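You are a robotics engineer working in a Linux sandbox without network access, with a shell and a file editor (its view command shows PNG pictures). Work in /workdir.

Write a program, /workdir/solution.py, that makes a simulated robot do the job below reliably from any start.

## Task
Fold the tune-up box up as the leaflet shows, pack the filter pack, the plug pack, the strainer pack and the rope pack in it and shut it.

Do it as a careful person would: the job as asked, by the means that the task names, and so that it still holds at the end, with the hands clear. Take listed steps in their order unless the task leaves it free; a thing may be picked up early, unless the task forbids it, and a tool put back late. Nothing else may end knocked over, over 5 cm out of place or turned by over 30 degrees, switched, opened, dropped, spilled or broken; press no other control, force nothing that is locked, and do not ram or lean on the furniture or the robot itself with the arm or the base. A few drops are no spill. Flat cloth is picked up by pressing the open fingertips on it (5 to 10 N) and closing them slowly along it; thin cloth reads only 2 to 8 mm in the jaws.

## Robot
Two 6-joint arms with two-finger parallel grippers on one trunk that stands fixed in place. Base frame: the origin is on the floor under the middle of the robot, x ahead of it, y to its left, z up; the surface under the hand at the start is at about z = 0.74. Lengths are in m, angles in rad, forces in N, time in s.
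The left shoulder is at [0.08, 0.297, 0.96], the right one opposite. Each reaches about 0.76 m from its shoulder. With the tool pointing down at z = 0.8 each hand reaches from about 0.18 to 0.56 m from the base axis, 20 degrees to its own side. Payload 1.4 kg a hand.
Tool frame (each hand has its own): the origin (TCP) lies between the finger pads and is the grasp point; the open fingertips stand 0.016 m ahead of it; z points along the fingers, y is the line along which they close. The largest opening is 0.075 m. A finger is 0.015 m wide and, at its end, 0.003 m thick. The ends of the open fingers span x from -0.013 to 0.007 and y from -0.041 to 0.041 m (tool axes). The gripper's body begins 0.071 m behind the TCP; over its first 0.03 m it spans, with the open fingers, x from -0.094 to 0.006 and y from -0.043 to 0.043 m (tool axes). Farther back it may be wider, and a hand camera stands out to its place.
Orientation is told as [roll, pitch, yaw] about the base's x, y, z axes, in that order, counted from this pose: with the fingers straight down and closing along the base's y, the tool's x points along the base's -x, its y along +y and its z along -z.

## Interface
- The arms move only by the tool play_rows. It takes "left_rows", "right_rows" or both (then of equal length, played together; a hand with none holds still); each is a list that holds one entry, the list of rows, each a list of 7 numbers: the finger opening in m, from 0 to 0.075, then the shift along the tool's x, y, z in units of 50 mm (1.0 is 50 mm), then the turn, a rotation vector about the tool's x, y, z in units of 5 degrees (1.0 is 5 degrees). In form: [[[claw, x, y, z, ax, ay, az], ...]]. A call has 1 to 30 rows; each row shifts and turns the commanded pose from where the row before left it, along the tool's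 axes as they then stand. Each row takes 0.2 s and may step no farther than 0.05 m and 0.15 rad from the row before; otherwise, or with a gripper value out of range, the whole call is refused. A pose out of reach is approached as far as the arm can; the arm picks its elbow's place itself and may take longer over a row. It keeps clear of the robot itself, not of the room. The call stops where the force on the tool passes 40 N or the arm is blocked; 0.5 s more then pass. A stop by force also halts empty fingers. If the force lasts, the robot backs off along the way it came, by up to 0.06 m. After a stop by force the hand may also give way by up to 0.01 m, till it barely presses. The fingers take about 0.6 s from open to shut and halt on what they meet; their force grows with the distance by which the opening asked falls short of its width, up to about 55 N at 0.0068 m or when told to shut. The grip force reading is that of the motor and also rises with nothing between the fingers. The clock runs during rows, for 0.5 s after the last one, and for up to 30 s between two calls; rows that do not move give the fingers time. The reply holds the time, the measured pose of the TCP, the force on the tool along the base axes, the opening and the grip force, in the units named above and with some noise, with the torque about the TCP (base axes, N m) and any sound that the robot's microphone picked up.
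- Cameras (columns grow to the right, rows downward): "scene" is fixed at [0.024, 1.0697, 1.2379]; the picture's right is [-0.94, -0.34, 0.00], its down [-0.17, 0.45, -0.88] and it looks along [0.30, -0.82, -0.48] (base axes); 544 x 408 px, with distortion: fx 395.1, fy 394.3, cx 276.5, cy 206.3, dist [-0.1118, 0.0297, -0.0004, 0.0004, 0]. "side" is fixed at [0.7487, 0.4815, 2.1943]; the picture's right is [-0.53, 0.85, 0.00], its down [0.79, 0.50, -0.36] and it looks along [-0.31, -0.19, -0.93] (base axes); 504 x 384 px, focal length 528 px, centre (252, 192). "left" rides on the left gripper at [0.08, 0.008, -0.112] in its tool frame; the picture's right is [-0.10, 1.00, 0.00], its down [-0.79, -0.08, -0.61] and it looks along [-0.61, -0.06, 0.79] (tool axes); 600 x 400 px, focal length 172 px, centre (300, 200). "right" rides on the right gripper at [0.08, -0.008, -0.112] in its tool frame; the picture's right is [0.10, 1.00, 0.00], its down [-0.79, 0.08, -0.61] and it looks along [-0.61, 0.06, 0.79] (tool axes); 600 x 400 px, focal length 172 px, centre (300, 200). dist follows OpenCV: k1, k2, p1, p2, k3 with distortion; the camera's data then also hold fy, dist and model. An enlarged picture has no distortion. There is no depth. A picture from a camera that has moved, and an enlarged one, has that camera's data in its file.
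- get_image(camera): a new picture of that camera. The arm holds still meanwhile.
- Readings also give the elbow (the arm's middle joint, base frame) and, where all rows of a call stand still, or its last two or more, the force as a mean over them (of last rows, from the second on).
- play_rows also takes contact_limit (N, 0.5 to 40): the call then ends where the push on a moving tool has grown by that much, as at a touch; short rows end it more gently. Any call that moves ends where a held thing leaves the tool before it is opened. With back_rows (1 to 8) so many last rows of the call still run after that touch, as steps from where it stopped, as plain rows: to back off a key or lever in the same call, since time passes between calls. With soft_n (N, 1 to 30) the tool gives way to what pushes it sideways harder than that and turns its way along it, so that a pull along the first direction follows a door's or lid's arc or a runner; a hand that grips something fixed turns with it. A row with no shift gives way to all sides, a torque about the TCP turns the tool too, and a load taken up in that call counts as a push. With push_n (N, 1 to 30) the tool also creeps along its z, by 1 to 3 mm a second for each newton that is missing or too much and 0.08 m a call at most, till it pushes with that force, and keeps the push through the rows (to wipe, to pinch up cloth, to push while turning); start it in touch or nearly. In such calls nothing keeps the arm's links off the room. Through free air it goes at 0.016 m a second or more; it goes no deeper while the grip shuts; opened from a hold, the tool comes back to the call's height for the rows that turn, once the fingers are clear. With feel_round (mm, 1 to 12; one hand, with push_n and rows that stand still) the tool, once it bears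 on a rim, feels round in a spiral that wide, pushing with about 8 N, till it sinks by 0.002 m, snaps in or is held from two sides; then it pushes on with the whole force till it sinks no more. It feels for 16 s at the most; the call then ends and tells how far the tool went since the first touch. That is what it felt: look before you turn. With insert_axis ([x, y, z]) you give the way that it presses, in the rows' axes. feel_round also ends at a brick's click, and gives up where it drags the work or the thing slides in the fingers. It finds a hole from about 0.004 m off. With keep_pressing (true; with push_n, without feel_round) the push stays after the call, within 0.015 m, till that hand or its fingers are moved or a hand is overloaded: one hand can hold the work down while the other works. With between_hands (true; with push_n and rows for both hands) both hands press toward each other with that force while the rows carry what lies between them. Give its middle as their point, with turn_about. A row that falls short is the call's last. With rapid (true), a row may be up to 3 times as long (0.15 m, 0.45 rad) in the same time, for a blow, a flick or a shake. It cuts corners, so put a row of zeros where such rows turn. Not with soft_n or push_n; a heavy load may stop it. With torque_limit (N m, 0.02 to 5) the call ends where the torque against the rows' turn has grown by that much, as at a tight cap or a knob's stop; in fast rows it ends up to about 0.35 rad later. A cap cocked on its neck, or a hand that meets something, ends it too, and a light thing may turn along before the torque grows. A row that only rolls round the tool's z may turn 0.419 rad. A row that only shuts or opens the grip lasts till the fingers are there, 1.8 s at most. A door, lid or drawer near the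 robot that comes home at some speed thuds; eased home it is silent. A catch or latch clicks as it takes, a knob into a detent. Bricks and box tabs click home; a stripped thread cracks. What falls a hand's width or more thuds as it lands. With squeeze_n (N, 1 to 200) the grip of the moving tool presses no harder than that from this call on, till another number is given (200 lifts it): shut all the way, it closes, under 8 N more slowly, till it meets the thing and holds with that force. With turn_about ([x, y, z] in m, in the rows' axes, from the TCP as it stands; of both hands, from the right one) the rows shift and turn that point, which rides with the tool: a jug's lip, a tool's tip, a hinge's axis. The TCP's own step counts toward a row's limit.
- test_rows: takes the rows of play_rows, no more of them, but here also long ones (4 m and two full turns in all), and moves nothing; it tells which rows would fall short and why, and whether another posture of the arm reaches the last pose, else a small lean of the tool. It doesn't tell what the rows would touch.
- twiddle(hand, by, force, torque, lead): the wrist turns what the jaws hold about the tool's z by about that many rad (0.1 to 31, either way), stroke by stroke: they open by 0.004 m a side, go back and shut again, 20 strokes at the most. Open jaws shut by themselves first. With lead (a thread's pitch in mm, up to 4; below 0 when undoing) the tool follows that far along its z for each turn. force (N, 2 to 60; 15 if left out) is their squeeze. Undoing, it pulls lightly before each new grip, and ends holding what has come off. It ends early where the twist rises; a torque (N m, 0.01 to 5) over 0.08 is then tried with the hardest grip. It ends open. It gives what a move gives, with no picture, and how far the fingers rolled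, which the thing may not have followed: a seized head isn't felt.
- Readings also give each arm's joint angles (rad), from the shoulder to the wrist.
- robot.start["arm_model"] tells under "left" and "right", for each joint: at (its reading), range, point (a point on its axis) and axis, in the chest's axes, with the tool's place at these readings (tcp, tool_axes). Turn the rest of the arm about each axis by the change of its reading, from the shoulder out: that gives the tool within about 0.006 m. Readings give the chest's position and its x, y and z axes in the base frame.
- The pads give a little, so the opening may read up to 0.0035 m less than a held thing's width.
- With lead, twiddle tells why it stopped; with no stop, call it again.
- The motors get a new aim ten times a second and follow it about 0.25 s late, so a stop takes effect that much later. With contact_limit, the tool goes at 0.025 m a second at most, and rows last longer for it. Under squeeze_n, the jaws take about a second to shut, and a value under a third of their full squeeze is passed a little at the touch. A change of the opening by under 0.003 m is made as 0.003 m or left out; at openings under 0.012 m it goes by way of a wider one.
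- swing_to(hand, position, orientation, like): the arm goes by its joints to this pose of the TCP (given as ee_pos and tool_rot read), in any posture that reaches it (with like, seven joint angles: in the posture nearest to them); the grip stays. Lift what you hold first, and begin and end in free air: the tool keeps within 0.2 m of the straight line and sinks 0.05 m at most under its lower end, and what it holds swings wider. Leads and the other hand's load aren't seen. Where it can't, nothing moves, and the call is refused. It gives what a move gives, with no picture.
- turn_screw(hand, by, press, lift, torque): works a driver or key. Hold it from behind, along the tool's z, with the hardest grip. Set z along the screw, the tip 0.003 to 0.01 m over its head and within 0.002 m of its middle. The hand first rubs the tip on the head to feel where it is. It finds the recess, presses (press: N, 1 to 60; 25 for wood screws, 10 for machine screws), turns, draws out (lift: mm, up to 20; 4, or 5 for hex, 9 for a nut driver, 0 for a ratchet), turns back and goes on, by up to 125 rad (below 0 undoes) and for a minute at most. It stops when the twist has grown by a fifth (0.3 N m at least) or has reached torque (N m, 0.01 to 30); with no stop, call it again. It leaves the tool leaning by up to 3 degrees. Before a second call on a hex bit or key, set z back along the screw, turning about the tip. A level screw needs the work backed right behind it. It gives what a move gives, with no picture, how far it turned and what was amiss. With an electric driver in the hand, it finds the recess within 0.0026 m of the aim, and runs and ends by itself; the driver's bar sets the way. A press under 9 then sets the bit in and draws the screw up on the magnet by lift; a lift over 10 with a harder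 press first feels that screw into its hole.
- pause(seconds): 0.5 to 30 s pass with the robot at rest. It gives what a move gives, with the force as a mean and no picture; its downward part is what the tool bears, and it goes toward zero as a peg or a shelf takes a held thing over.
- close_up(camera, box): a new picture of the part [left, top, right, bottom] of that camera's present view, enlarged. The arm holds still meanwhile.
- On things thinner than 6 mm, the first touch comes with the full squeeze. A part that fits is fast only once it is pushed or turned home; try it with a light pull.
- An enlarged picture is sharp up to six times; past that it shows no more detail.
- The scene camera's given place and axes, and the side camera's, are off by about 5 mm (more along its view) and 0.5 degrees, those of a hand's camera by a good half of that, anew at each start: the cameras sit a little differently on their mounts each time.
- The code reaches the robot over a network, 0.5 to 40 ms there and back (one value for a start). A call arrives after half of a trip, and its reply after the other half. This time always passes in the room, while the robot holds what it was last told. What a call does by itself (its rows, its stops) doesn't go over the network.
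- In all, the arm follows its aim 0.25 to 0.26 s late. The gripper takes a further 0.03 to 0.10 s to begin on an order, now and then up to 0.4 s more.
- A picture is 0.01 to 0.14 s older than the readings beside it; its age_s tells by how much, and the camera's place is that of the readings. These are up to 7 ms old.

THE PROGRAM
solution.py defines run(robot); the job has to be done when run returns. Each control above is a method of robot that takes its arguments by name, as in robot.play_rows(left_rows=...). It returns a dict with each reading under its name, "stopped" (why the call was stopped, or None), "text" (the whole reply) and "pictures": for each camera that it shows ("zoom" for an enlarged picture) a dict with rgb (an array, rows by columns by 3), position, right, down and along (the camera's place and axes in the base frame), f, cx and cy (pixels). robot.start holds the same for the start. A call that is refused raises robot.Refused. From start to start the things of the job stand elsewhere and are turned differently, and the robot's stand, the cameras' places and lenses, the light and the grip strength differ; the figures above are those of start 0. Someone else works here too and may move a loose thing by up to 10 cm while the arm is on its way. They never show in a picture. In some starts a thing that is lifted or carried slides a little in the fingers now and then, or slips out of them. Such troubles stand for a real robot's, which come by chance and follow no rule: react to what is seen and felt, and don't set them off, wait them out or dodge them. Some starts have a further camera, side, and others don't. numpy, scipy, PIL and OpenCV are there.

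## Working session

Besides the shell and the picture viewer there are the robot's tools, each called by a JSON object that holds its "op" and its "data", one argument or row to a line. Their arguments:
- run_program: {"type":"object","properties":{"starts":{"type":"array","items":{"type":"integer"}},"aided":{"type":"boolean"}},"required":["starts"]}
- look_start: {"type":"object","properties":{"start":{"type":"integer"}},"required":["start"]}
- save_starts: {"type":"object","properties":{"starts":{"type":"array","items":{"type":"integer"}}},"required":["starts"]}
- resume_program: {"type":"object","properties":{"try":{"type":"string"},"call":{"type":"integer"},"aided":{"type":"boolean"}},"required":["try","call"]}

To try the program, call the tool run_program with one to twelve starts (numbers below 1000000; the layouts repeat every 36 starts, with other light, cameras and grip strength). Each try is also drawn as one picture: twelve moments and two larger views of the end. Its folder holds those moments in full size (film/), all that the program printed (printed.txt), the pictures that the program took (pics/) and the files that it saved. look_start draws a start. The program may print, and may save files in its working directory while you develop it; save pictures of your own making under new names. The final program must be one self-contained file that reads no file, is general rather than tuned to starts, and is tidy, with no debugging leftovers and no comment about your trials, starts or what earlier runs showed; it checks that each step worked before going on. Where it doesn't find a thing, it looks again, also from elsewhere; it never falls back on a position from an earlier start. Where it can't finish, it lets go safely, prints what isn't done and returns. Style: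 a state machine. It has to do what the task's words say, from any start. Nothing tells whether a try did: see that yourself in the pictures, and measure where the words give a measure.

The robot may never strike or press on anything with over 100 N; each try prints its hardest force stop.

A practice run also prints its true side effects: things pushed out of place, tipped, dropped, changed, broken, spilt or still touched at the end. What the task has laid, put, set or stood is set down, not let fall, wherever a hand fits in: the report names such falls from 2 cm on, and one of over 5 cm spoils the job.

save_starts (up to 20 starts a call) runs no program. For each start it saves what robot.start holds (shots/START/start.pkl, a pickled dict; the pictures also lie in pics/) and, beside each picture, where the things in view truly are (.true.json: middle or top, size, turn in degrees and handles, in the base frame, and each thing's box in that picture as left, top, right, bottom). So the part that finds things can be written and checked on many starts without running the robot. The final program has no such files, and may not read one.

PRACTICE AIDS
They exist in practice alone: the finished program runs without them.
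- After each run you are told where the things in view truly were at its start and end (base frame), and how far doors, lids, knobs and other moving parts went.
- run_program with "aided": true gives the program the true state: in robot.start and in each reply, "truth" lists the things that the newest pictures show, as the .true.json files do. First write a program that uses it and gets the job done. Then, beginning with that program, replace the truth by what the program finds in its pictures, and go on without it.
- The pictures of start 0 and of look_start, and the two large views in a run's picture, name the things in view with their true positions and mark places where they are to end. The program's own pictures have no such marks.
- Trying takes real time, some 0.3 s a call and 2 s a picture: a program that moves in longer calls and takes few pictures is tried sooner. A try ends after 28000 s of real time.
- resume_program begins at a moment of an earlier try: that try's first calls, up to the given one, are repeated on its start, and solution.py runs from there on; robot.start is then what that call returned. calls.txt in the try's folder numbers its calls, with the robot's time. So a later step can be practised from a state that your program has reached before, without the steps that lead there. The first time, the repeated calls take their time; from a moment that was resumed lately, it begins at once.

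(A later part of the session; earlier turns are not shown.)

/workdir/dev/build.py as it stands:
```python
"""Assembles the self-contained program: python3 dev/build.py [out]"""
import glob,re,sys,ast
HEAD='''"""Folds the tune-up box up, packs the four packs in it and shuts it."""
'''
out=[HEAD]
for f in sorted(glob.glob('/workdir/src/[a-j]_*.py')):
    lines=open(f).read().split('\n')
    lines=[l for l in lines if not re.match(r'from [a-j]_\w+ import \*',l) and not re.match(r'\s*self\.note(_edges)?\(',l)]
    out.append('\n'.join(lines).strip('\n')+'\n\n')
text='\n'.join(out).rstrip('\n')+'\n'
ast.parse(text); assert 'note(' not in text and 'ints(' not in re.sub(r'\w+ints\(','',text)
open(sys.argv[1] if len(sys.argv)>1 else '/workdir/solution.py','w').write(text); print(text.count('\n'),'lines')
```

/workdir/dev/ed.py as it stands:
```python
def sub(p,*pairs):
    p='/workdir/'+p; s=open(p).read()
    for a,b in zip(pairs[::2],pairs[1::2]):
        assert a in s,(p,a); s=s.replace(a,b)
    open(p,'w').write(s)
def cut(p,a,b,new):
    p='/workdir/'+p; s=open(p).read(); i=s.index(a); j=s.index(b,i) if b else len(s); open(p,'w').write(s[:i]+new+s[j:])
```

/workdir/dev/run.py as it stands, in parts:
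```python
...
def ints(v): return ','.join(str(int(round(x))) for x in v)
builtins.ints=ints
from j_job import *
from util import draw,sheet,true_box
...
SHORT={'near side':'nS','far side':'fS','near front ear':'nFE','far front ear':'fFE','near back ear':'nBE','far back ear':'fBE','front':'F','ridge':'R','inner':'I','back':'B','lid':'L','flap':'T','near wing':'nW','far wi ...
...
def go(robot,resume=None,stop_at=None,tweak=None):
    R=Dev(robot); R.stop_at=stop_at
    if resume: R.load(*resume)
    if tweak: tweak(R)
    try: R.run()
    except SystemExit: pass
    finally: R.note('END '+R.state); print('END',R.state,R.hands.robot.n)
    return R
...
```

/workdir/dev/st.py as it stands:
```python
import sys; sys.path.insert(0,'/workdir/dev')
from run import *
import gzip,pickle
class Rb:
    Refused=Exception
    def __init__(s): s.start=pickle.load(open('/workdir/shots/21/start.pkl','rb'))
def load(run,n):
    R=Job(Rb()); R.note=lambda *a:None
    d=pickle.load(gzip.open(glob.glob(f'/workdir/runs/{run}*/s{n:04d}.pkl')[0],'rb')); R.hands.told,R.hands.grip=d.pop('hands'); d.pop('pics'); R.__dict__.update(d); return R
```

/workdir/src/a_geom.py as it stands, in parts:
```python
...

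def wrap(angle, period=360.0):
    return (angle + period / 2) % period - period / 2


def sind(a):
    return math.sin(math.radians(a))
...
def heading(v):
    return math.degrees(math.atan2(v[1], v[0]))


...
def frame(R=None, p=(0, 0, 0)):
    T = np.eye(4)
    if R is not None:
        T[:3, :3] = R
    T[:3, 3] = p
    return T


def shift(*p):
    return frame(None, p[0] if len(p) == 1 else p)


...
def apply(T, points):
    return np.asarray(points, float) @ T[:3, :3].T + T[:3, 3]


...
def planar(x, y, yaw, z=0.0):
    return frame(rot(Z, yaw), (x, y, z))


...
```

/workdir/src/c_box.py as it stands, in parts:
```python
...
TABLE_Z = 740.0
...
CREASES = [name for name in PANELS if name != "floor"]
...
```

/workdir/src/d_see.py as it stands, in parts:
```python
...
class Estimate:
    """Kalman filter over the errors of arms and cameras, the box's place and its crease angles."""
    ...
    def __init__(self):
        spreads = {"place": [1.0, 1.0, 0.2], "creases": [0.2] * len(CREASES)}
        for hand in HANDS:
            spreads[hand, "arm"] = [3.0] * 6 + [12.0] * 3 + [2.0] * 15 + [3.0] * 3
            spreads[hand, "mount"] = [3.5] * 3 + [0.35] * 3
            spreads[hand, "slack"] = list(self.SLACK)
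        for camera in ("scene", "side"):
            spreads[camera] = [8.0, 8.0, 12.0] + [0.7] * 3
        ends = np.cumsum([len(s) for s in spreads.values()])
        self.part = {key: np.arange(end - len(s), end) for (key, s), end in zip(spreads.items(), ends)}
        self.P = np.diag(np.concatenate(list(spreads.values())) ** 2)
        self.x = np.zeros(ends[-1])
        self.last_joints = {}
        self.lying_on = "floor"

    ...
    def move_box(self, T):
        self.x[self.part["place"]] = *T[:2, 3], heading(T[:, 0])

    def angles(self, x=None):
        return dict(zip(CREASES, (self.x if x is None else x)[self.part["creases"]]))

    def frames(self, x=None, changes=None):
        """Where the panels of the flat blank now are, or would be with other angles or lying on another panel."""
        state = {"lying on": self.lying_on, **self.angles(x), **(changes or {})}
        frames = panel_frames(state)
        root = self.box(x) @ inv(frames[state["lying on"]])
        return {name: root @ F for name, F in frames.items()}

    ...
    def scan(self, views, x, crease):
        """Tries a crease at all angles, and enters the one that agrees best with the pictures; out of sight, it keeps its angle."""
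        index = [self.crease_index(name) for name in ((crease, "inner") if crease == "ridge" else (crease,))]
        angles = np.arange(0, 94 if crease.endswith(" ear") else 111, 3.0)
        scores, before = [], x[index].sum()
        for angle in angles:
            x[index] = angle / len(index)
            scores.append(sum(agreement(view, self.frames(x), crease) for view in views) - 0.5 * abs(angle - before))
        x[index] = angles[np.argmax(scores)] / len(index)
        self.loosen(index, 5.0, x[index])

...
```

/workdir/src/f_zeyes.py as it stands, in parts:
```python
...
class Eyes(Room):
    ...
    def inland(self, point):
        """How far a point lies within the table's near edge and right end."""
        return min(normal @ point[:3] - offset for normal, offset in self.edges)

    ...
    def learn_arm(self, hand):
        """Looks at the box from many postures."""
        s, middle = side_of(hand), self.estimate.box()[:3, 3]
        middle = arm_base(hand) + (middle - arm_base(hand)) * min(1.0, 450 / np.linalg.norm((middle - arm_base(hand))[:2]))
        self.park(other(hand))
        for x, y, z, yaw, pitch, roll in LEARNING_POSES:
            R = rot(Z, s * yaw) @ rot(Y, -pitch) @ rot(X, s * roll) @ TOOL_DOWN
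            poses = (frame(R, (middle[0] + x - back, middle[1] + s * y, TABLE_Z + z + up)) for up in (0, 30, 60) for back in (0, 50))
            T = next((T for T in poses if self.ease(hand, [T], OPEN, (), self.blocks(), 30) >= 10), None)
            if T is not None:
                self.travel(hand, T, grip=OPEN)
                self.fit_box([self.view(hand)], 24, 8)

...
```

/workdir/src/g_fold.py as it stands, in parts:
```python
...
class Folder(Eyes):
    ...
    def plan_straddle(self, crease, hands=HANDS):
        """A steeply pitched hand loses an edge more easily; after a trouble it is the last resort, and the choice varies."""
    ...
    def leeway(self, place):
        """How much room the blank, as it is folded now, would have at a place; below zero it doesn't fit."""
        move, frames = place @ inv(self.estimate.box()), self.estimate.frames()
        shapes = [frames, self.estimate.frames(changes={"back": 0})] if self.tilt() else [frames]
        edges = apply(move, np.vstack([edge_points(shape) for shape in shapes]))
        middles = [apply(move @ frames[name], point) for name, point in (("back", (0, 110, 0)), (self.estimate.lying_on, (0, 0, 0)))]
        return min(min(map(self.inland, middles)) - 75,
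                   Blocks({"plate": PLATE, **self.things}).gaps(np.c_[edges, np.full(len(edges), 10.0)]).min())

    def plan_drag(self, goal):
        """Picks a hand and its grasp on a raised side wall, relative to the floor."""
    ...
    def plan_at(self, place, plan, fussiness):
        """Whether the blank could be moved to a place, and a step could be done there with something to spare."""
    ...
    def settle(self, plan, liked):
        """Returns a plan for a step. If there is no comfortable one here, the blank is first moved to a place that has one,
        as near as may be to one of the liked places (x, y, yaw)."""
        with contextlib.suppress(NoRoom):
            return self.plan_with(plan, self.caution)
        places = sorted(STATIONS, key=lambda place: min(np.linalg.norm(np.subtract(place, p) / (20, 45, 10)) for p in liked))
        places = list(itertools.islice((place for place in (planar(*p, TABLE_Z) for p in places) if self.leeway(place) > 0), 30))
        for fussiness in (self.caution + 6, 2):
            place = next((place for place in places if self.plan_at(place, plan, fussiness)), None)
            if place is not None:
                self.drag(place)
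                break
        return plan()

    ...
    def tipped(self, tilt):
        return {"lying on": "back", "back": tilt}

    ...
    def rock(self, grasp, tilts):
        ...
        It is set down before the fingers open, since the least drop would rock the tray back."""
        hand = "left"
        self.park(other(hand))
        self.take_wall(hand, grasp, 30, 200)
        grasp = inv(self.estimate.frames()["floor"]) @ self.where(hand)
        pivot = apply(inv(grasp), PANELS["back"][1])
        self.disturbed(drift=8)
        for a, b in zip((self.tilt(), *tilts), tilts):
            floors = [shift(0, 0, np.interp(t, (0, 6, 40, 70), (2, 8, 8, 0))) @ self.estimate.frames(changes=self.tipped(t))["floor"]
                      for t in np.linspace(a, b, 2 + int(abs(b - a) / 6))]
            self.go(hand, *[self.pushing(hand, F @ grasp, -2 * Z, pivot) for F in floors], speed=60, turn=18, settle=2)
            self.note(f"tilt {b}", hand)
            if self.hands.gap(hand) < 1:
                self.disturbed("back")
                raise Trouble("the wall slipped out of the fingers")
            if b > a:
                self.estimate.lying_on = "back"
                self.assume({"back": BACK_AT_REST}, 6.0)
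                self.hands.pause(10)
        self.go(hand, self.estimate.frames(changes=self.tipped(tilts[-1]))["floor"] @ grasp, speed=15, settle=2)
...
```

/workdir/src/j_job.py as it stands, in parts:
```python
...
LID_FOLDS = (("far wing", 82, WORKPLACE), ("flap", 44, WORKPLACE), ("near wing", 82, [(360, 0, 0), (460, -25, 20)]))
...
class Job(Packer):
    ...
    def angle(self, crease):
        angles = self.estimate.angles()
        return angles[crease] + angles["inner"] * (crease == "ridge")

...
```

```bash
cd /workdir; cat dev/plan_all.py; ls runs/128_start77/s*.pkl | tail -22 | xargs -n1 basename | tr '\n' ' '; sed -n '/^\[34[0-9]\]/,/^\[35[5-9]\]/p' runs/128_start77/log.txt | cut -c1-150 | head -24; sed -n '/^\[43[0-9]\]/,/^\[46[5-9]\]/p' runs/128_start77/log.txt | cut -c1-130 | grep -v "take hold" | uniq -c -f2| head -40
```

```text
"""Kinematic dry run of the whole job on the saved layouts, with stubbed seeing."""
import sys; sys.path.insert(0,'/workdir/dev')
from run import *
from mock import Mock
import json,traceback
EDGE={0:186,1:196,2:282,3:248,4:188,5:340,6:192,7:188,8:242,9:248,10:188,11:180,12:190,13:288,14:244,15:232,16:240,17:182,18:234,19:286,20:292,21:288,22:236,23:192,24:188,25:286,26:182,27:190,28:206,29:340,30:240,31:292,32:242,33:290,34:242,35:242}
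END={k:e for e,ks in {-445:(0,1,7,24,26,28,30),-495:(3,5,12,15,25,27,31,32,34),-545:(4,6,13,19,22,29,35),-595:(8,9,10,11,14,18,23,33),-645:(2,16,17,20,21)}.items() for k in ks}
EST=pickle.load(open('/workdir/dev/start_est.pkl','rb'))
def truth(k):
    th={}
    for f in glob.glob(f'/workdir/shots/{k}/pics/*.true.json'): th.update({t['name']:t for t in json.load(open(f))['things']})
    return th
class Dry(Job):
    def __init__(s,k):
        m=Mock(k); super().__init__(m); s.th=truth(k); s.kk=k; s.out=[]
        s.hands.force=lambda h:np.array([0,0,.1]); s.bear_down=lambda h,T,*a,**k:s.go(h,T); s.level=lambda p:None
        s.look=lambda h:None; s.refind_box=lambda v:None; s.overview=lambda m=0:None; s.fit_box=lambda *a:True
        s.see_held=lambda h,n,g:g; s.find_packs=lambda n:None
    def note(s,t,*h): pass
    def view(s,c,around=None): return None if s.state!='survey' or s.edges else s.prepare(c,s.hands.robot.start['pictures'][c])
    def survey(s):
        s.find_box=lambda:s.estimate.move_box(true_box(s.th)); s.find_box()
        s.estimate=copy.deepcopy(EST[s.kk]); s.find_leaflet(); s.estimate=Estimate(); s.find_box(); s.edges=[(X,EDGE[s.kk]),(Y,END[s.kk])]
        for n in PACK_SIZES:
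            t=s.th[n+' pack']; s.put(n,planar(t['centre'][0]*1e3,t['centre'][1]*1e3,t['yaw'],t['centre'][2]*1e3))
        Estimate.fit_fingertips=lambda *a:True
        [s.learn_arm(h) for h in HANDS]; s.learn_hands(); s.out.append('O%d'%len(list(s.outlooks()))); s.out.append(''.join(sorted(h[0] for h in s.learnt))); return 'make_room'
    def spot_packs(s,c,names,doubt=0): return []
    def take(s,name,hand,*a): s.hands.robot.width=PACK_SIZES[name][1]/1e3; super().take(name,hand,*a); s.out.append(hand[0]+':'+name[:2])
    def set_down(s,g,in_box): n=s.held[1]; super().set_down(g,in_box); s.out[-1]+='>box' if in_box else '>'+ints(s.pose_of(n)[:2,3])
    def fetch(s,name,hand,*a): super().fetch(name,hand,*a); s.out.append(hand[0]+':fetch '+name[:2])
    def drag(s,g): super().drag(g); s.out.append('@'+ints([*g[:2,3],heading(g[:,0])]))
    def pull_in(s): super().pull_in(); s.out.append('PULL')
    def bend(s,p):
        s.park(other(p.hand)); s.travel(p.hand,p.pose(0,height=65),grip=p.gap); s.out.append(p.hand[0]+':'+SHORT[p.crease])
        a=s.angle(p.crease); s.assume({p.crease:12 if a<5 else {'ridge':16,'flap':60}.get(p.crease,45 if a<40 else 86)})
        if a>=5: s.out.pop()
    def push_ear(s,h,ear,R): super().push_ear(h,ear,R); s.assume({ear:85}); s.out.append(SHORT[ear])
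    def lock_front(s): super().lock_front(); s.hands.heard_click=True; s.out.append('F')
    def rock(s,*a): super().rock(*a); s.out.append('rock')
    def recover(s):
        s.out.append('TROUBLE('+s.why+')')
        if sum(o.startswith('TROUBLE') for o in s.out)>=2: raise SystemExit
        super().recover()
    def step(s):
        try: return super().step()
        except Trouble as e: s.why=s.state+': '+str(e); raise
def one(k):
    t=time.time(); R=Dry(k); import io
    with contextlib.redirect_stdout(io.StringIO()):
        try: R.run()
        except SystemExit: pass
        except Exception: R.out.append(traceback.format_exc()[-600:])
    if R.state!='done': pickle.dump({a:getattr(R,a) for a in ('estimate','things','packed','edges','state','held')},open(f'/tmp/dry{k}.pkl','wb'))
    return f"{k} {R.state} {time.time()-t:.0f}s "+' '.join(R.out)
if __name__=='__main__':
    import multiprocessing as mp
    ks=list(map(int,sys.argv[1:])) or range(36)
    with mp.Pool(2) as p:
        for l in p.imap(one,ks): print(l,flush=True)
s0459.pkl s0491.pkl s0526.pkl s0545.pkl s0562.pkl s0596.pkl s0641.pkl s0666.pkl s0709.pkl s0733.pkl s0756.pkl s0776.pkl s0809.pkl s0833.pkl s0856.pkl s0868.pkl s0876.pkl s0884.pkl s0892.pkl s0900.pkl s0908.pkl s0916.pkl [341] 528s fit r 0 0.85 d=0,1,0
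[341] 528s    v91 at 416,6,-21 nS=100/79 fS=12/21
[350] 537s RECOVER the fingers found nothing to press on
[357] 544s fit s+l+r 130 0.95 d=0,-1,0
      1 [430] 644s fit r+s 24 0.87 d=-3,0,-1
      1 [430] 644s    v109 at 416,3,-20 fS=79/81
      1 [430] 644s == raise_sides
      1 [432] 649s fit r 0 0.94 d=-2,2,0
      1 [432] 649s    v110 at 415,5,-20 
      1 [434] 649s fit r 0 0.95 d=0,0,0
      1 [434] 649s    v112 at 415,5,-20 
      1 [434] 649s == turn_ears
     13 [434] 649s best turn the near back ear in: -99.0
      1 [434] 649s best turn the near back ear in: 12.4
      1 [437] 664s fit l 0 0.94 d=9,-5,0
      1 [437] 664s    v113 at 424,0,-20  ERR 9,0,0
      1 [440] 670s gripped {nS=89} <moved -3,1,-1> | l -100,0,29 F=0,1,0 g=2.4/29N
      1 [443] 675s dragged <moved 17,24,30> | l -80,-21,29 F=1,-1,0 g=2.4/29N
      1 [447] 677s fit l+s 24 0.93 d=-10,3,0 {nS=79}
      1 [447] 677s    v115 at 430,27,10 nS=83/79 fS=79/80
      1 [447] 677s best turn the near back ear in: -99.0
      1 [447] 677s RECOVER no room to turn the near back ear in
      1 [454] 686s fit s+l+r 130 0.95 d=0,0,0
      1 [454] 686s    v118 at 430,27,10 
      1 [455] 686s sight s filter 564,-469,-12 m2.6 p1.00 g3.8
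      1 [456] 686s sight s filter 558,-445,-179 m0.3 p1.00 g0.4
      1 [456] 686s    p120 filter off by 0,2 -0
      1 [456] 686s sight s plug 434,-472,-1 m4.4 p0.53 g3.8
      1 [457] 686s sight s plug 428,-450,179 m0.5 p0.86 g0.5
      1 [457] 686s    p121 plug off by 0,2 -2
      1 [457] 686s sight s strainer 413,-367,175 m1.5 p0.78 g3.6
      1 [458] 686s sight s strainer 414,-369,-2 m0.3 p1.00 g0.5
      1 [458] 686s    p122 strainer off by 0,4 -2
      1 [458] 686s sight s rope 728,-22,-10 m2.6 p0.64 g3.2
      1 [459] 686s sight s rope 727,-14,1 m0.3 p1.00 g0.4
      1 [459] 686s    p123 rope off by -1,5 0
      1 [459] 686s == turn_ears
     13 [459] 686s best turn the near back ear in: -99.0
      1 [459] 686s best turn the near back ear in: 12.4
      1 [462] 699s fit l+s 24 0.94 d=0,0,0
      1 [462] 699s    v125 at 431,27,10 
      1 [465] 704s gripped {nS=89} <moved -6,-2,-1> | l -99,1,29 F=0,-1,0 g=2.2/28N
```

```bash
cd /workdir; sed -i 's/def set_down(s,g,in_box): n=s.held\[1\]; super().set_down(g,in_box); s.out\[-1\]+=.>box. if in_box else/def set_down(s,*g): n=s.held[1]; super().set_down(*g); s.out[-1]+=">box" if n in s.packed else/' dev/plan_all.py; (OMP_NUM_THREADS=1 timeout 200 python3 dev/plan_all.py 5 29 &) ; OMP_NUM_THREADS=1 python3 - <<'E'
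import sys,time; sys.path.insert(0,'dev')
from st import *
R=load('128_start77',856); R.hands.pose=lambda h:R.hands.told[h]
print(R.edges,{k:ints(v[0][:3,3]) for k,v in R.things.items()},R.estimate.x[R.estimate.part['place']],{SHORT[k]:round(v) for k,v in R.estimate.angles().items()})
here=R.estimate.box(); print('leeway here',R.leeway(here))
t=time.time()
for p in STATIONS:
    P=planar(*p,TABLE_Z)
    if p[0]<400: continue
    lw=R.leeway(P)
    if lw<-30: continue
    R.estimate.move_box(P)
    try: s=R.plan_straddle('near wing'); ok=(s.hand,s.pitch,s.along,round(R.inland(s.outer_point)))
    except NoRoom: ok=None
    R.estimate.move_box(here)
    if ok:
        try: R.plan_drag(P); d='drag ok'
        except NoRoom as e: d=str(e)
        print(p,round(lw),ok,d)
    if time.time()-t>50: break
E
sleep 20
```

```text
5 make_room 8s O7 l TROUBLE(make_room: the fingers met something beside the filter pack) TROUBLE(make_room: the fingers met something beside the filter pack)
29 make_room 8s O7 lr TROUBLE(make_room: the fingers met something beside the filter pack) TROUBLE(make_room: the fingers met something beside the filter pack)
[(array([ 1., -0.,  0.]), np.float64(344.0)), (array([0., 1., 0.]), np.float64(-478.0))] {'leaflet': '845,340,863', 'filter': '558,-445,754', 'plug': '428,-450,754', 'strainer': '414,-369,756', 'rope': '727,-14,754'} [445.1  47.5   1.6] {'F': 89, 'R': 80, 'I': 99, 'B': 36, 'L': 0, 'T': 60, 'nS': 90, 'nFE': 90, 'nBE': 81, 'nW': 0, 'fS': 88, 'fFE': 90, 'fBE': 84, 'fW': 90}
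leeway here 20.89090838852883
(400, 0, -10) -19 ('left', 20, 262, -43) something is in the blank's way
(400, 25, -10) -19 ('left', 10, 262, -43) something is in the blank's way
(400, 50, -30) -20 ('left', 20, 262, 59) something is in the blank's way
(400, 50, -10) -20 ('left', 10, 262, -43) something is in the blank's way
(400, 75, -10) -20 ('left', 20, 262, -44) something is in the blank's way
(400, 100, -20) -20 ('left', 10, 212, -10) something is in the blank's way
(400, 100, -10) -20 ('left', 20, 262, -44) something is in the blank's way
(400, 125, -20) -21 ('left', 10, 212, -10) something is in the blank's way
(400, 125, -10) -21 ('left', 10, 262, -44) something is in the blank's way
(400, 150, -30) -21 ('left', -20, 212, 33) something is in the blank's way
(400, 150, -20) -21 ('left', -20, 212, -11) something is in the blank's way
(420, 50, -10) 0 ('left', 20, 262, -23) drag ok
(420, 75, -20) 0 ('left', 20, 262, 27) drag ok
(420, 75, -10) 0 ('left', 20, 262, -24) drag ok
(420, 100, -20) 0 ('left', 20, 262, 26) drag ok
(420, 100, -10) 0 ('left', 20, 262, -24) drag ok
(420, 125, -20) -1 ('left', 20, 262, 26) drag ok
(420, 125, -10) -1 ('left', 20, 262, -24) drag ok
(420, 150, -10) -1 ('left', 20, 262, -25) drag ok
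(440, 125, -20) 19 ('left', 20, 262, 46) drag ok
(460, 125, 0) 38 ('left', 20, 262, -32) drag ok
(460, 150, -10) 39 ('left', 20, 262, 15) drag ok
(460, 150, 0) 38 ('left', 20, 262, -32) drag ok
(480, -50, 10) 41 ('left', -20, 212, -43) drag ok
(480, -25, 10) 41 ('left', -20, 212, -43) drag ok
(480, 0, 10) 40 ('left', -20, 212, -44) drag ok
(480, 25, 10) 40 ('left', 0, 212, -44) drag ok
(500, -50, 10) 61 ('left', -20, 237, -28) drag ok
(500, -25, 10) 61 ('left', -20, 237, -28) drag ok
(500, 0, 10) 60 ('left', 10, 262, -33) drag ok
(500, 25, 10) 60 ('left', 10, 262, -33) drag ok
(520, -50, 20) 61 ('left', -20, 237, -41) drag ok
```

```bash
cd /workdir; python3 - <<'E'
import sys; sys.path.insert(0,'dev')
from ed import *
sub('src/g_fold.py','''        places = list(itertools.islice((place for place in (planar(*p, TABLE_Z) for p in places) if self.leeway(place) > 0), 30))
        for fussiness in (self.caution + 6, 2):
            place = next((place for place in places if self.plan_at(place, plan, fussiness)), None)
''','''        places = [place for place in (planar(*p, TABLE_Z) for p in places) if self.leeway(place) > 0]
        for fussiness, most in ((self.caution + 6, 30), (2, 200), (0, 200)):
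            place = next((place for place in places[:most] if self.plan_at(place, plan, fussiness)), None)
''')
sub('dev/plan_all.py',"s.see_held=lambda h,n,g:g;","s.see_held=lambda h,n,g:g; s.lower=lambda h,T:(s.go(h,shift(0,0,20*bool(s.held))@T),bool(s.held))[1];")
E
cat > solution.py <<'E'
import sys; sys.path.insert(0,'/workdir/dev')
from run import *
def run(robot): go(robot,stop_at=lambda R:R.hands.robot.n>1700 or R.tries.get("get over the troubles",0)>10)
E
OMP_NUM_THREADS=1 timeout 100 python3 - <<'E' &
import sys,time; sys.path.insert(0,'dev')
from st import *
R=load('128_start77',856); R.hands.pose=lambda h:R.hands.told[h]
def drag(P): print('drag',ints([*P[:2,3],heading(P[:,0])])); R.estimate.move_box(P)
R.drag=drag; t=time.time()
s=R.settle(lambda:R.plan_straddle('near wing'),LID_FOLDS[2][2]); print(s.pitch,s.along,R.inland(s.outer_point),time.time()-t)
E
OMP_NUM_THREADS=1 timeout 250 python3 dev/plan_all.py 5 29; wait
```

```text
drag 500,-25,10
-20 237 -28.118786595828908 44.3366961479187
5 done 91s O7 l r:fi>410,-430 r:pl>550,-455 r:st>530,-380 l:nS @420,-25,-10 r:fS @440,50,10 nBE @420,50,0 fBE nFE fFE l:R @420,-25,-10 F rock @420,50,0 l:fW l:T @480,-25,10 l:nW rock @420,-25,0 r:fi>box r:pl>box r:st>box r:fetch ro r:fetch ro r:ro>box
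29 done 78s O7 lr r:fi>410,-480 r:ro>530,-480 PULL l:fS l:nS nBE @420,50,0 fBE nFE fFE l:R @420,-25,-10 F rock @420,50,0 l:fW l:T @480,-25,10 l:nW rock @420,-25,0 r:fi>box r:pl>box r:fetch st r:st>box r:ro>box
```

```bash
cd /workdir; python3 dev/build.py; python3 - <<'E'
import ast,re,collections
src=open('solution.py').read(); t=ast.parse(src)
words=collections.Counter(re.findall(r'\w+',src))
for n in ast.walk(t):
    if isinstance(n,(ast.FunctionDef,ast.ClassDef)) and words[n.name]<2: print('unused def',n.name)
    if isinstance(n,ast.FunctionDef):
        st={x.id for x in ast.walk(n) if isinstance(x,ast.Name) and isinstance(x.ctx,ast.Store)}|{a.arg for a in n.args.args}
        ld={x.id for x in ast.walk(n) if isinstance(x,ast.Name) and isinstance(x.ctx,ast.Load)}
        u=st-ld-{'_','self'}
        if u: print('unused local',n.name,u)
for n in t.body:
    if isinstance(n,ast.Assign):
        for x in ast.walk(n.targets[0]):
            if isinstance(x,ast.Name) and words[x.id]<2: print('unused const',x.id)
at=collections.defaultdict(set)
for n in ast.walk(t):
    if isinstance(n,ast.Attribute): at[n.attr].add(type(n.ctx).__name__)
print([a for a,c in at.items() if c=={'Store'}])
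print('long',[(i+1,len(l)) for i,l in enumerate(src.split('\n')) if len(l)>130])
print(re.findall(r'.*(?:open\(|pickle|truth|print\().*',src))
E
grep -n '"side"' solution.py; grep -n "#" solution.py | grep -v -- "# --" | cut -c1-170
```

```text
2624 lines
unused def wrap
unused local best_shift {'row'}
[]
long [(802, 132), (1428, 133), (1723, 133), (2031, 133)]
['        print(f"Not done: stopped at \'{self.state.replace(\'_\', \' \')}\' ({reason}).")', '                print(f"{self.state}: {trouble}")', '        print("The box is folded, packed and shut.")']
692:        for camera in ("scene", "side"):
14:# Lengths are in mm and angles in degrees everywhere; the robot's units appear only in Robot calls.
19:TIP = 16.0                      # the fingertips lie this far ahead of the TCP
128:JOINT_STIFFNESS = np.array([4.0, 7.0, 5.5, 0.3, 0.3, 0.17])     # N m per degree
449:           "wall": (22, 55, 0.55)}                                  # range of hue, least saturation
451:FOUND = 0.6                     # the share of its contour that has to be seen in place for the box to count as found
879:PLATE = shift(32, 0, 828), np.array([122.0, 441.0, 30.0])          # the trunk's plate: its middle and half size
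892:        self.things = {}                # name -> (pose, half size) of what stands on the table
893:        self.packed = {}                # the same for what lies in the box, relative to the box
894:        self.held = None                # hand, pack, and the tool's pose in the pack's frame
1189:LEAFLET_FACE = frame(rot(Y, 30)) @ shift(0, 0, 153)                # seen from the middle of its lower edge
1192:# Hand postures for learning the arm's errors: place from the point looked at (x, outward, z), yaw, pitch, roll.
1196:# Places from which a hand's camera overlooks the table: hand, x, y, and the heading that it faces.
1232:        self.unsure = set()             # creases whose angles have to be found anew
1233:        self.firm = set()               # creases that are locked
1234:        self.calm = True                # whether the box has been left alone since it was last seen
1469:PULLING_SPOTS = ((0, 166, 70, 0), (8, 161, 70, 0), (10, 166, -40, 0), (14, 157, 70, 0), (18, 157, -70, 0))    # cost, place
1472:# The inner fingertip's way round the front crease: its place and its push (inward, upward), the hand's outward
1473:# lean and its opening. It spirals inward, so that the front wall stays short of upright and doesn't crush the ears.
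1540:    holder = None                       # the hand that last held the blank down
1541:    caution = 0.0                       # what a plan has to have to spare; more after a trouble
2056:TUCK = ((63, 85), (64, 102), (66, 113), (72, 113), (77, 110))       # lid and flap while the flap goes in
2186:WORK_AREAS = ((530, -290), (610, -170))        # far and right bounds of the room that the folding takes
```

```bash
cd /workdir; python3 - <<'E'
import sys; sys.path.insert(0,'dev')
from ed import *
sub('src/a_geom.py','''def wrap(angle, period=360.0):
    return (angle + period / 2) % period - period / 2


''','')
sub('dev/run.py',"builtins.ints=ints","builtins.ints=ints\ndef wrap(a,p=360.): return (a+p/2)%p-p/2")
sub('src/d_see.py','''        spreads = {"place": [1.0, 1.0, 0.2], "creases": [0.2] * len(CREASES)}
''','''        spreads = {"place": [1.0, 1.0, 0.2], "creases": [0.2] * len(CREASES), "scene": [8.0, 8.0, 12.0] + [0.7] * 3}
''','''        for camera in ("scene", "side"):
            spreads[camera] = [8.0, 8.0, 12.0] + [0.7] * 3
''','','''        """Tries a crease at all angles, and enters the one that agrees best with the pictures; out of sight, it keeps its angle."""
''','''        """Tries a crease at all angles and enters the one that agrees best with the pictures; unseen, it stays as it was."""
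''')
sub('src/f_zeyes.py','''            poses = (frame(R, (middle[0] + x - back, middle[1] + s * y, TABLE_Z + z + up)) for up in (0, 30, 60) for back in (0, 50))
''','''            poses = (frame(R, (middle[0] + x - back, middle[1] + s * y, TABLE_Z + z + up))
                     for up in (0, 30, 60) for back in (0, 50))
''')
sub('src/g_fold.py','''        middles = [apply(move @ frames[name], point) for name, point in (("back", (0, 110, 0)), (self.estimate.lying_on, (0, 0, 0)))]
''','''        middles = [apply(move @ frames[name], (0, v, 0)) for name, v in (("back", 110), (self.estimate.lying_on, 0))]
''','''            floors = [shift(0, 0, np.interp(t, (0, 6, 40, 70), (2, 8, 8, 0))) @ self.estimate.frames(changes=self.tipped(t))["floor"]
                      for t in np.linspace(a, b, 2 + int(abs(b - a) / 6))]
''','''            floors = [shift(0, 0, np.interp(t, (0, 6, 40, 70), (2, 8, 8, 0)))
                      @ self.estimate.frames(changes=self.tipped(t))["floor"]
                      for t in np.linspace(a, b, 2 + int(abs(b - a) / 6))]
''')
E
grep -n "wrap(" src/*.py dev/util.py | head; python3 dev/build.py; python3 -c "
import solution as s; e=s.Estimate(); print(len(e.x))"; cp solution.py dev/solution_129.py
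```

```text
2620 lines
101
```

{"op": "run_program", "data": {
  "starts": [113,96,97,98,99,101,102,103,104,105,106,120],
  "aided": false
}}

```text
start 113: the program ran to its end; ended at 1781 s after 1025 calls; force stops 1, the hardest at 40 N; side effects: none; picture: runs/129_start113/film.png
truly, at the start (base frame, m): tune-up box middle [0.534, 0.224, 0.741], turned 19.0 degrees; filter pack middle [0.471, -0.102, 0.753], turned 166.0 degrees; tune-up box inside top [0.533, 0.226, 0.743], turned 19.0 degrees; plug pack middle [0.592, -0.051, 0.752], turned -124.0 degrees; strainer pack middle [0.389, -0.009, 0.754], turned -49.0 degrees; rope pack middle [0.728, -0.019, 0.752], turned 1.0 degrees; tune-up box left side middle [0.417, 0.184, 0.741], turned to 0.0 degrees (shut 90.0, open 0.0); tune-up box left back ear middle [0.381, 0.291, 0.741], turned to 0.0 degrees (shut 90.0, open 0.0); tune-up box left front ear middle [0.454, 0.078, 0.741], turned to -0.0 degrees (shut 90.0, open 0.0); tune-up box back wall middle [0.497, 0.331, 0.741], turned to -0.0 degrees (shut 90.0, open 0.0); tune-up box left lid wing middle [0.354, 0.4, 0.741], turned to 0.0 degrees (shut 90.0, open 0.0); tune-up box front wall middle [0.57, 0.117, 0.741], turned to -0.0 degrees (shut 90.0, open 0.0); tune-up box wall top middle [0.58, 0.089, 0.741], turned to -0.0 degrees (shut 90.0, open 0.0); tune-up box inner wall middle [0.59, 0.061, 0.741], turned to -0.0 degrees (shut 90.0, open 0.0); tune-up box lid middle [0.462, 0.433, 0.741], turned to 0.0 degrees (shut 90.0, open 0.0); tune-up box right side middle [0.65, 0.264, 0.741], turned to 0.0 degrees (shut 90.0, open 0.0)
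truly, at the end (base frame, m): tune-up box middle [0.441, -0.025, 0.741], turned 2.0 degrees; filter pack middle [0.468, -0.055, 0.756], turned -178.0 degrees; tune-up box inside top [0.441, -0.024, 0.743], turned 2.0 degrees; plug pack middle [0.385, -0.053, 0.755], turned -88.0 degrees; strainer pack middle [0.403, 0.022, 0.757], turned -178.0 degrees; rope pack middle [0.481, 0.013, 0.755], turned 2.0 degrees; tune-up box left front ear middle [0.377, -0.111, 0.768], turned to 89.6 degrees (shut 90.0, open 0.0); tune-up box wall top middle [0.444, -0.109, 0.795], turned to 85.3 degrees (shut 90.0, open 0.0); tune-up box front wall middle [0.444, -0.112, 0.768], turned to 89.5 degrees (shut 90.0, open 0.0); tune-up box inner wall middle [0.444, -0.105, 0.769], turned to 93.9 degrees (shut 90.0, open 0.0); tune-up box lid flap middle [0.444, -0.101, 0.771], turned to 86.9 degrees (shut 90.0, open 0.0); tune-up box left back ear middle [0.371, 0.056, 0.768], turned to 89.5 degrees (shut 90.0, open 0.0); tune-up box left side middle [0.345, -0.029, 0.768], turned to 90.2 degrees (shut 90.0, open 0.0); tune-up box left lid wing middle [0.35, -0.025, 0.773], turned to 92.1 degrees (shut 90.0, open 0.0); tune-up box back wall middle [0.438, 0.062, 0.768], turned to 87.6 degrees (shut 90.0, open 0.0); tune-up box right front ear middle [0.512, -0.107, 0.768], turned to 89.6 degrees (shut 90.0, open 0.0)
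truly, parts that move: tune-up box left side turns from 90 (shut) to 0 (open) degrees: 0 at the start, 0 to 138.2 on the way, 90.2 at the end; tune-up box left back ear turns from 90 (shut) to 0 (open) degrees: 0 at the start, -5.5 to 141.1 on the way, 89.5 at the end; tune-up box left front ear turns from 90 (shut) to 0 (open) degrees: -0 at the start, -5.4 to 137 on the way, 89.6 at the end; tune-up box back wall turns from 90 (shut) to 0 (open) degrees: -0 at the start, -0.4 to 90.5 on the way, 87.6 at the end; tune-up box left lid wing turns from 90 (shut) to 0 (open) degrees: 0 at the start, 0 to 155.6 on the way, 92.1 at the end; tune-up box front wall turns from 90 (shut) to 0 (open) degrees: -0 at the start, -0.1 to 91.7 on the way, 89.5 at the end; tune-up box wall top turns from 90 (shut) to 0 (open) degrees: -0 at the start, -0 to 85.5 on the way, 85.3 at the end; tune-up box inner wall turns from 90 (shut) to 0 (open) degrees: -0 at the start, -0.1 to 122.6 on the way, 93.9 at the end
fold_lid_edges: the arm was stopped: stopped in row 2 (left hand): the force on the tool passed its limit at 40 N (the readings are from after the stop); the commanded pose is now the measured one
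The box is folded, packed and shut.

start 96: the program ran to its end; ended at 1460 s after 893 calls; force stops 0; side effects: none; picture: runs/129_start96/film.png
truly, at the start (base frame, m): tune-up box middle [0.481, 0.108, 0.741], turned 16.0 degrees; filter pack middle [0.257, 0.05, 0.753], turned 6.0 degrees; tune-up box inside top [0.48, 0.11, 0.743], turned 16.0 degrees; plug pack middle [0.332, -0.136, 0.752], turned -16.0 degrees; strainer pack middle [0.432, -0.168, 0.754], turned -71.0 degrees; rope pack middle [0.636, -0.144, 0.752], turned 87.0 degrees; tune-up box left back ear middle [0.332, 0.184, 0.741], turned to 0.0 degrees (shut 90.0, open 0.0); tune-up box left side middle [0.362, 0.075, 0.741], turned to 0.0 degrees (shut 90.0, open 0.0); tune-up box left lid wing middle [0.312, 0.295, 0.741], turned to 0.0 degrees (shut 90.0, open 0.0); tune-up box left front ear middle [0.392, -0.033, 0.741], turned to -0.0 degrees (shut 90.0, open 0.0); tune-up box back wall middle [0.45, 0.217, 0.741], turned to -0.0 degrees (shut 90.0, open 0.0); tune-up box lid middle [0.421, 0.322, 0.741], turned to 0.0 degrees (shut 90.0, open 0.0); tune-up box inner wall middle [0.527, -0.058, 0.741], turned to -0.0 degrees (shut 90.0, open 0.0); tune-up box wall top middle [0.519, -0.03, 0.741], turned to -0.0 degrees (shut 90.0, open 0.0); tune-up box front wall middle [0.511, -0.001, 0.741], turned to -0.0 degrees (shut 90.0, open 0.0); tune-up box lid flap middle [0.394, 0.421, 0.741], turned to 0.0 degrees (shut 90.0, open 0.0)
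truly, at the end (base frame, m): tune-up box middle [0.382, -0.001, 0.741], turned 0.0 degrees; filter pack middle [0.406, -0.03, 0.756], turned 0.0 degrees; tune-up box inside top [0.382, 0.001, 0.743], turned 0.0 degrees; plug pack middle [0.326, -0.026, 0.755], turned 90.0 degrees; strainer pack middle [0.343, 0.045, 0.757], turned 0.0 degrees; rope pack middle [0.427, 0.038, 0.755], turned 0.0 degrees; tune-up box left back ear middle [0.314, 0.082, 0.768], turned to 89.5 degrees (shut 90.0, open 0.0); tune-up box left front ear middle [0.315, -0.085, 0.768], turned to 89.6 degrees (shut 90.0, open 0.0); tune-up box wall top middle [0.383, -0.084, 0.795], turned to 87.7 degrees (shut 90.0, open 0.0); tune-up box back wall middle [0.381, 0.087, 0.768], turned to 87.7 degrees (shut 90.0, open 0.0); tune-up box front wall middle [0.383, -0.088, 0.768], turned to 89.5 degrees (shut 90.0, open 0.0); tune-up box inner wall middle [0.383, -0.08, 0.769], turned to 91.6 degrees (shut 90.0, open 0.0); tune-up box lid flap middle [0.383, -0.076, 0.77], turned to 86.7 degrees (shut 90.0, open 0.0); tune-up box right back ear middle [0.449, 0.083, 0.768], turned to 89.5 degrees (shut 90.0, open 0.0); tune-up box right front ear middle [0.45, -0.084, 0.768], turned to 89.6 degrees (shut 90.0, open 0.0); tune-up box left lid wing middle [0.29, 0.003, 0.773], turned to 91.3 degrees (shut 90.0, open 0.0)
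truly, parts that move: tune-up box left back ear turns from 90 (shut) to 0 (open) degrees: 0 at the start, -0.6 to 140.7 on the way, 89.5 at the end; tune-up box left side turns from 90 (shut) to 0 (open) degrees: 0 at the start, 0 to 134.7 on the way, 89.4 at the end; tune-up box left lid wing turns from 90 (shut) to 0 (open) degrees: 0 at the start, 0 to 154.6 on the way, 91.3 at the end; tune-up box left front ear turns from 90 (shut) to 0 (open) degrees: -0 at the start, -0.6 to 139 on the way, 89.6 at the end; tune-up box back wall turns from 90 (shut) to 0 (open) degrees: -0 at the start, -0.1 to 90.5 on the way, 87.7 at the end; tune-up box lid turns from 90 (shut) to 0 (open) degrees: 0 at the start, -0.9 to 93.1 on the way, 93.1 at the end; tune-up box inner wall turns from 90 (shut) to 0 (open) degrees: -0 at the start, -0.1 to 121.4 on the way, 91.6 at the end; tune-up box wall top turns from 90 (shut) to 0 (open) degrees: -0 at the start, -0 to 88.8 on the way, 87.7 at the end
The box is folded, packed and shut.

start 97: the program ran to its end; ended at 1577 s after 939 calls; force stops 0; side effects: none; picture: runs/129_start97/film.png
truly, at the start (base frame, m): tune-up box middle [0.507, 0.214, 0.741], turned 26.0 degrees; filter pack middle [0.417, -0.055, 0.753], turned 176.0 degrees; tune-up box inside top [0.506, 0.215, 0.743], turned 26.0 degrees; plug pack middle [0.59, -0.075, 0.752], turned -139.0 degrees; strainer pack middle [0.527, -0.164, 0.754], turned 8.0 degrees; rope pack middle [0.667, -0.174, 0.752], turned 46.0 degrees; tune-up box left side middle [0.395, 0.16, 0.741], turned to 0.0 degrees (shut 90.0, open 0.0); tune-up box left back ear middle [0.347, 0.262, 0.741], turned to 0.0 degrees (shut 90.0, open 0.0);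 tune-up box left front ear middle [0.444, 0.059, 0.741], turned to -0.0 degrees (shut 90.0, open 0.0); tune-up box back wall middle [0.458, 0.316, 0.741], turned to -0.0 degrees (shut 90.0, open 0.0); tune-up box left lid wing middle [0.308, 0.368, 0.741], turned to 0.0 degrees (shut 90.0, open 0.0); tune-up box front wall middle [0.555, 0.111, 0.741], turned to -0.0 degrees (shut 90.0, open 0.0); tune-up box wall top middle [0.568, 0.084, 0.741], turned to -0.0 degrees (shut 90.0, open 0.0); tune-up box lid middle [0.411, 0.413, 0.741], turned to 0.0 degrees (shut 90.0, open 0.0); tune-up box inner wall middle [0.581, 0.058, 0.741], turned to -0.0 degrees (shut 90.0, open 0.0); tune-up box right side middle [0.618, 0.267, 0.741], turned to 0.0 degrees (shut 90.0, open 0.0)
truly, at the end (base frame, m): tune-up box middle [0.383, -0.034, 0.741], turned 0.0 degrees; filter pack middle [0.407, -0.063, 0.756], turned 180.0 degrees; tune-up box inside top [0.383, -0.032, 0.743], turned 0.0 degrees; plug pack middle [0.328, -0.058, 0.755], turned -91.0 degrees; strainer pack middle [0.353, 0.012, 0.757], turned 0.0 degrees; rope pack middle [0.428, 0.002, 0.755], turned -1.0 degrees; tune-up box left front ear middle [0.315, -0.117, 0.768], turned to 89.6 degrees (shut 90.0, open 0.0); tune-up box wall top middle [0.383, -0.117, 0.795], turned to 81.0 degrees (shut 90.0, open 0.0); tune-up box front wall middle [0.383, -0.12, 0.768], turned to 89.5 degrees (shut 90.0, open 0.0); tune-up box inner wall middle [0.383, -0.113, 0.769], turned to 98.2 degrees (shut 90.0, open 0.0); tune-up box lid flap middle [0.383, -0.109, 0.771], turned to 87.0 degrees (shut 90.0, open 0.0); tune-up box right front ear middle [0.45, -0.117, 0.768], turned to 89.6 degrees (shut 90.0, open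 0.0); tune-up box left back ear middle [0.316, 0.05, 0.768], turned to 89.5 degrees (shut 90.0, open 0.0); tune-up box back wall middle [0.383, 0.054, 0.768], turned to 87.7 degrees (shut 90.0, open 0.0); tune-up box left side middle [0.286, -0.033, 0.768], turned to 90.1 degrees (shut 90.0, open 0.0); tune-up box left lid wing middle [0.292, -0.029, 0.773], turned to 93.5 degrees (shut 90.0, open 0.0)
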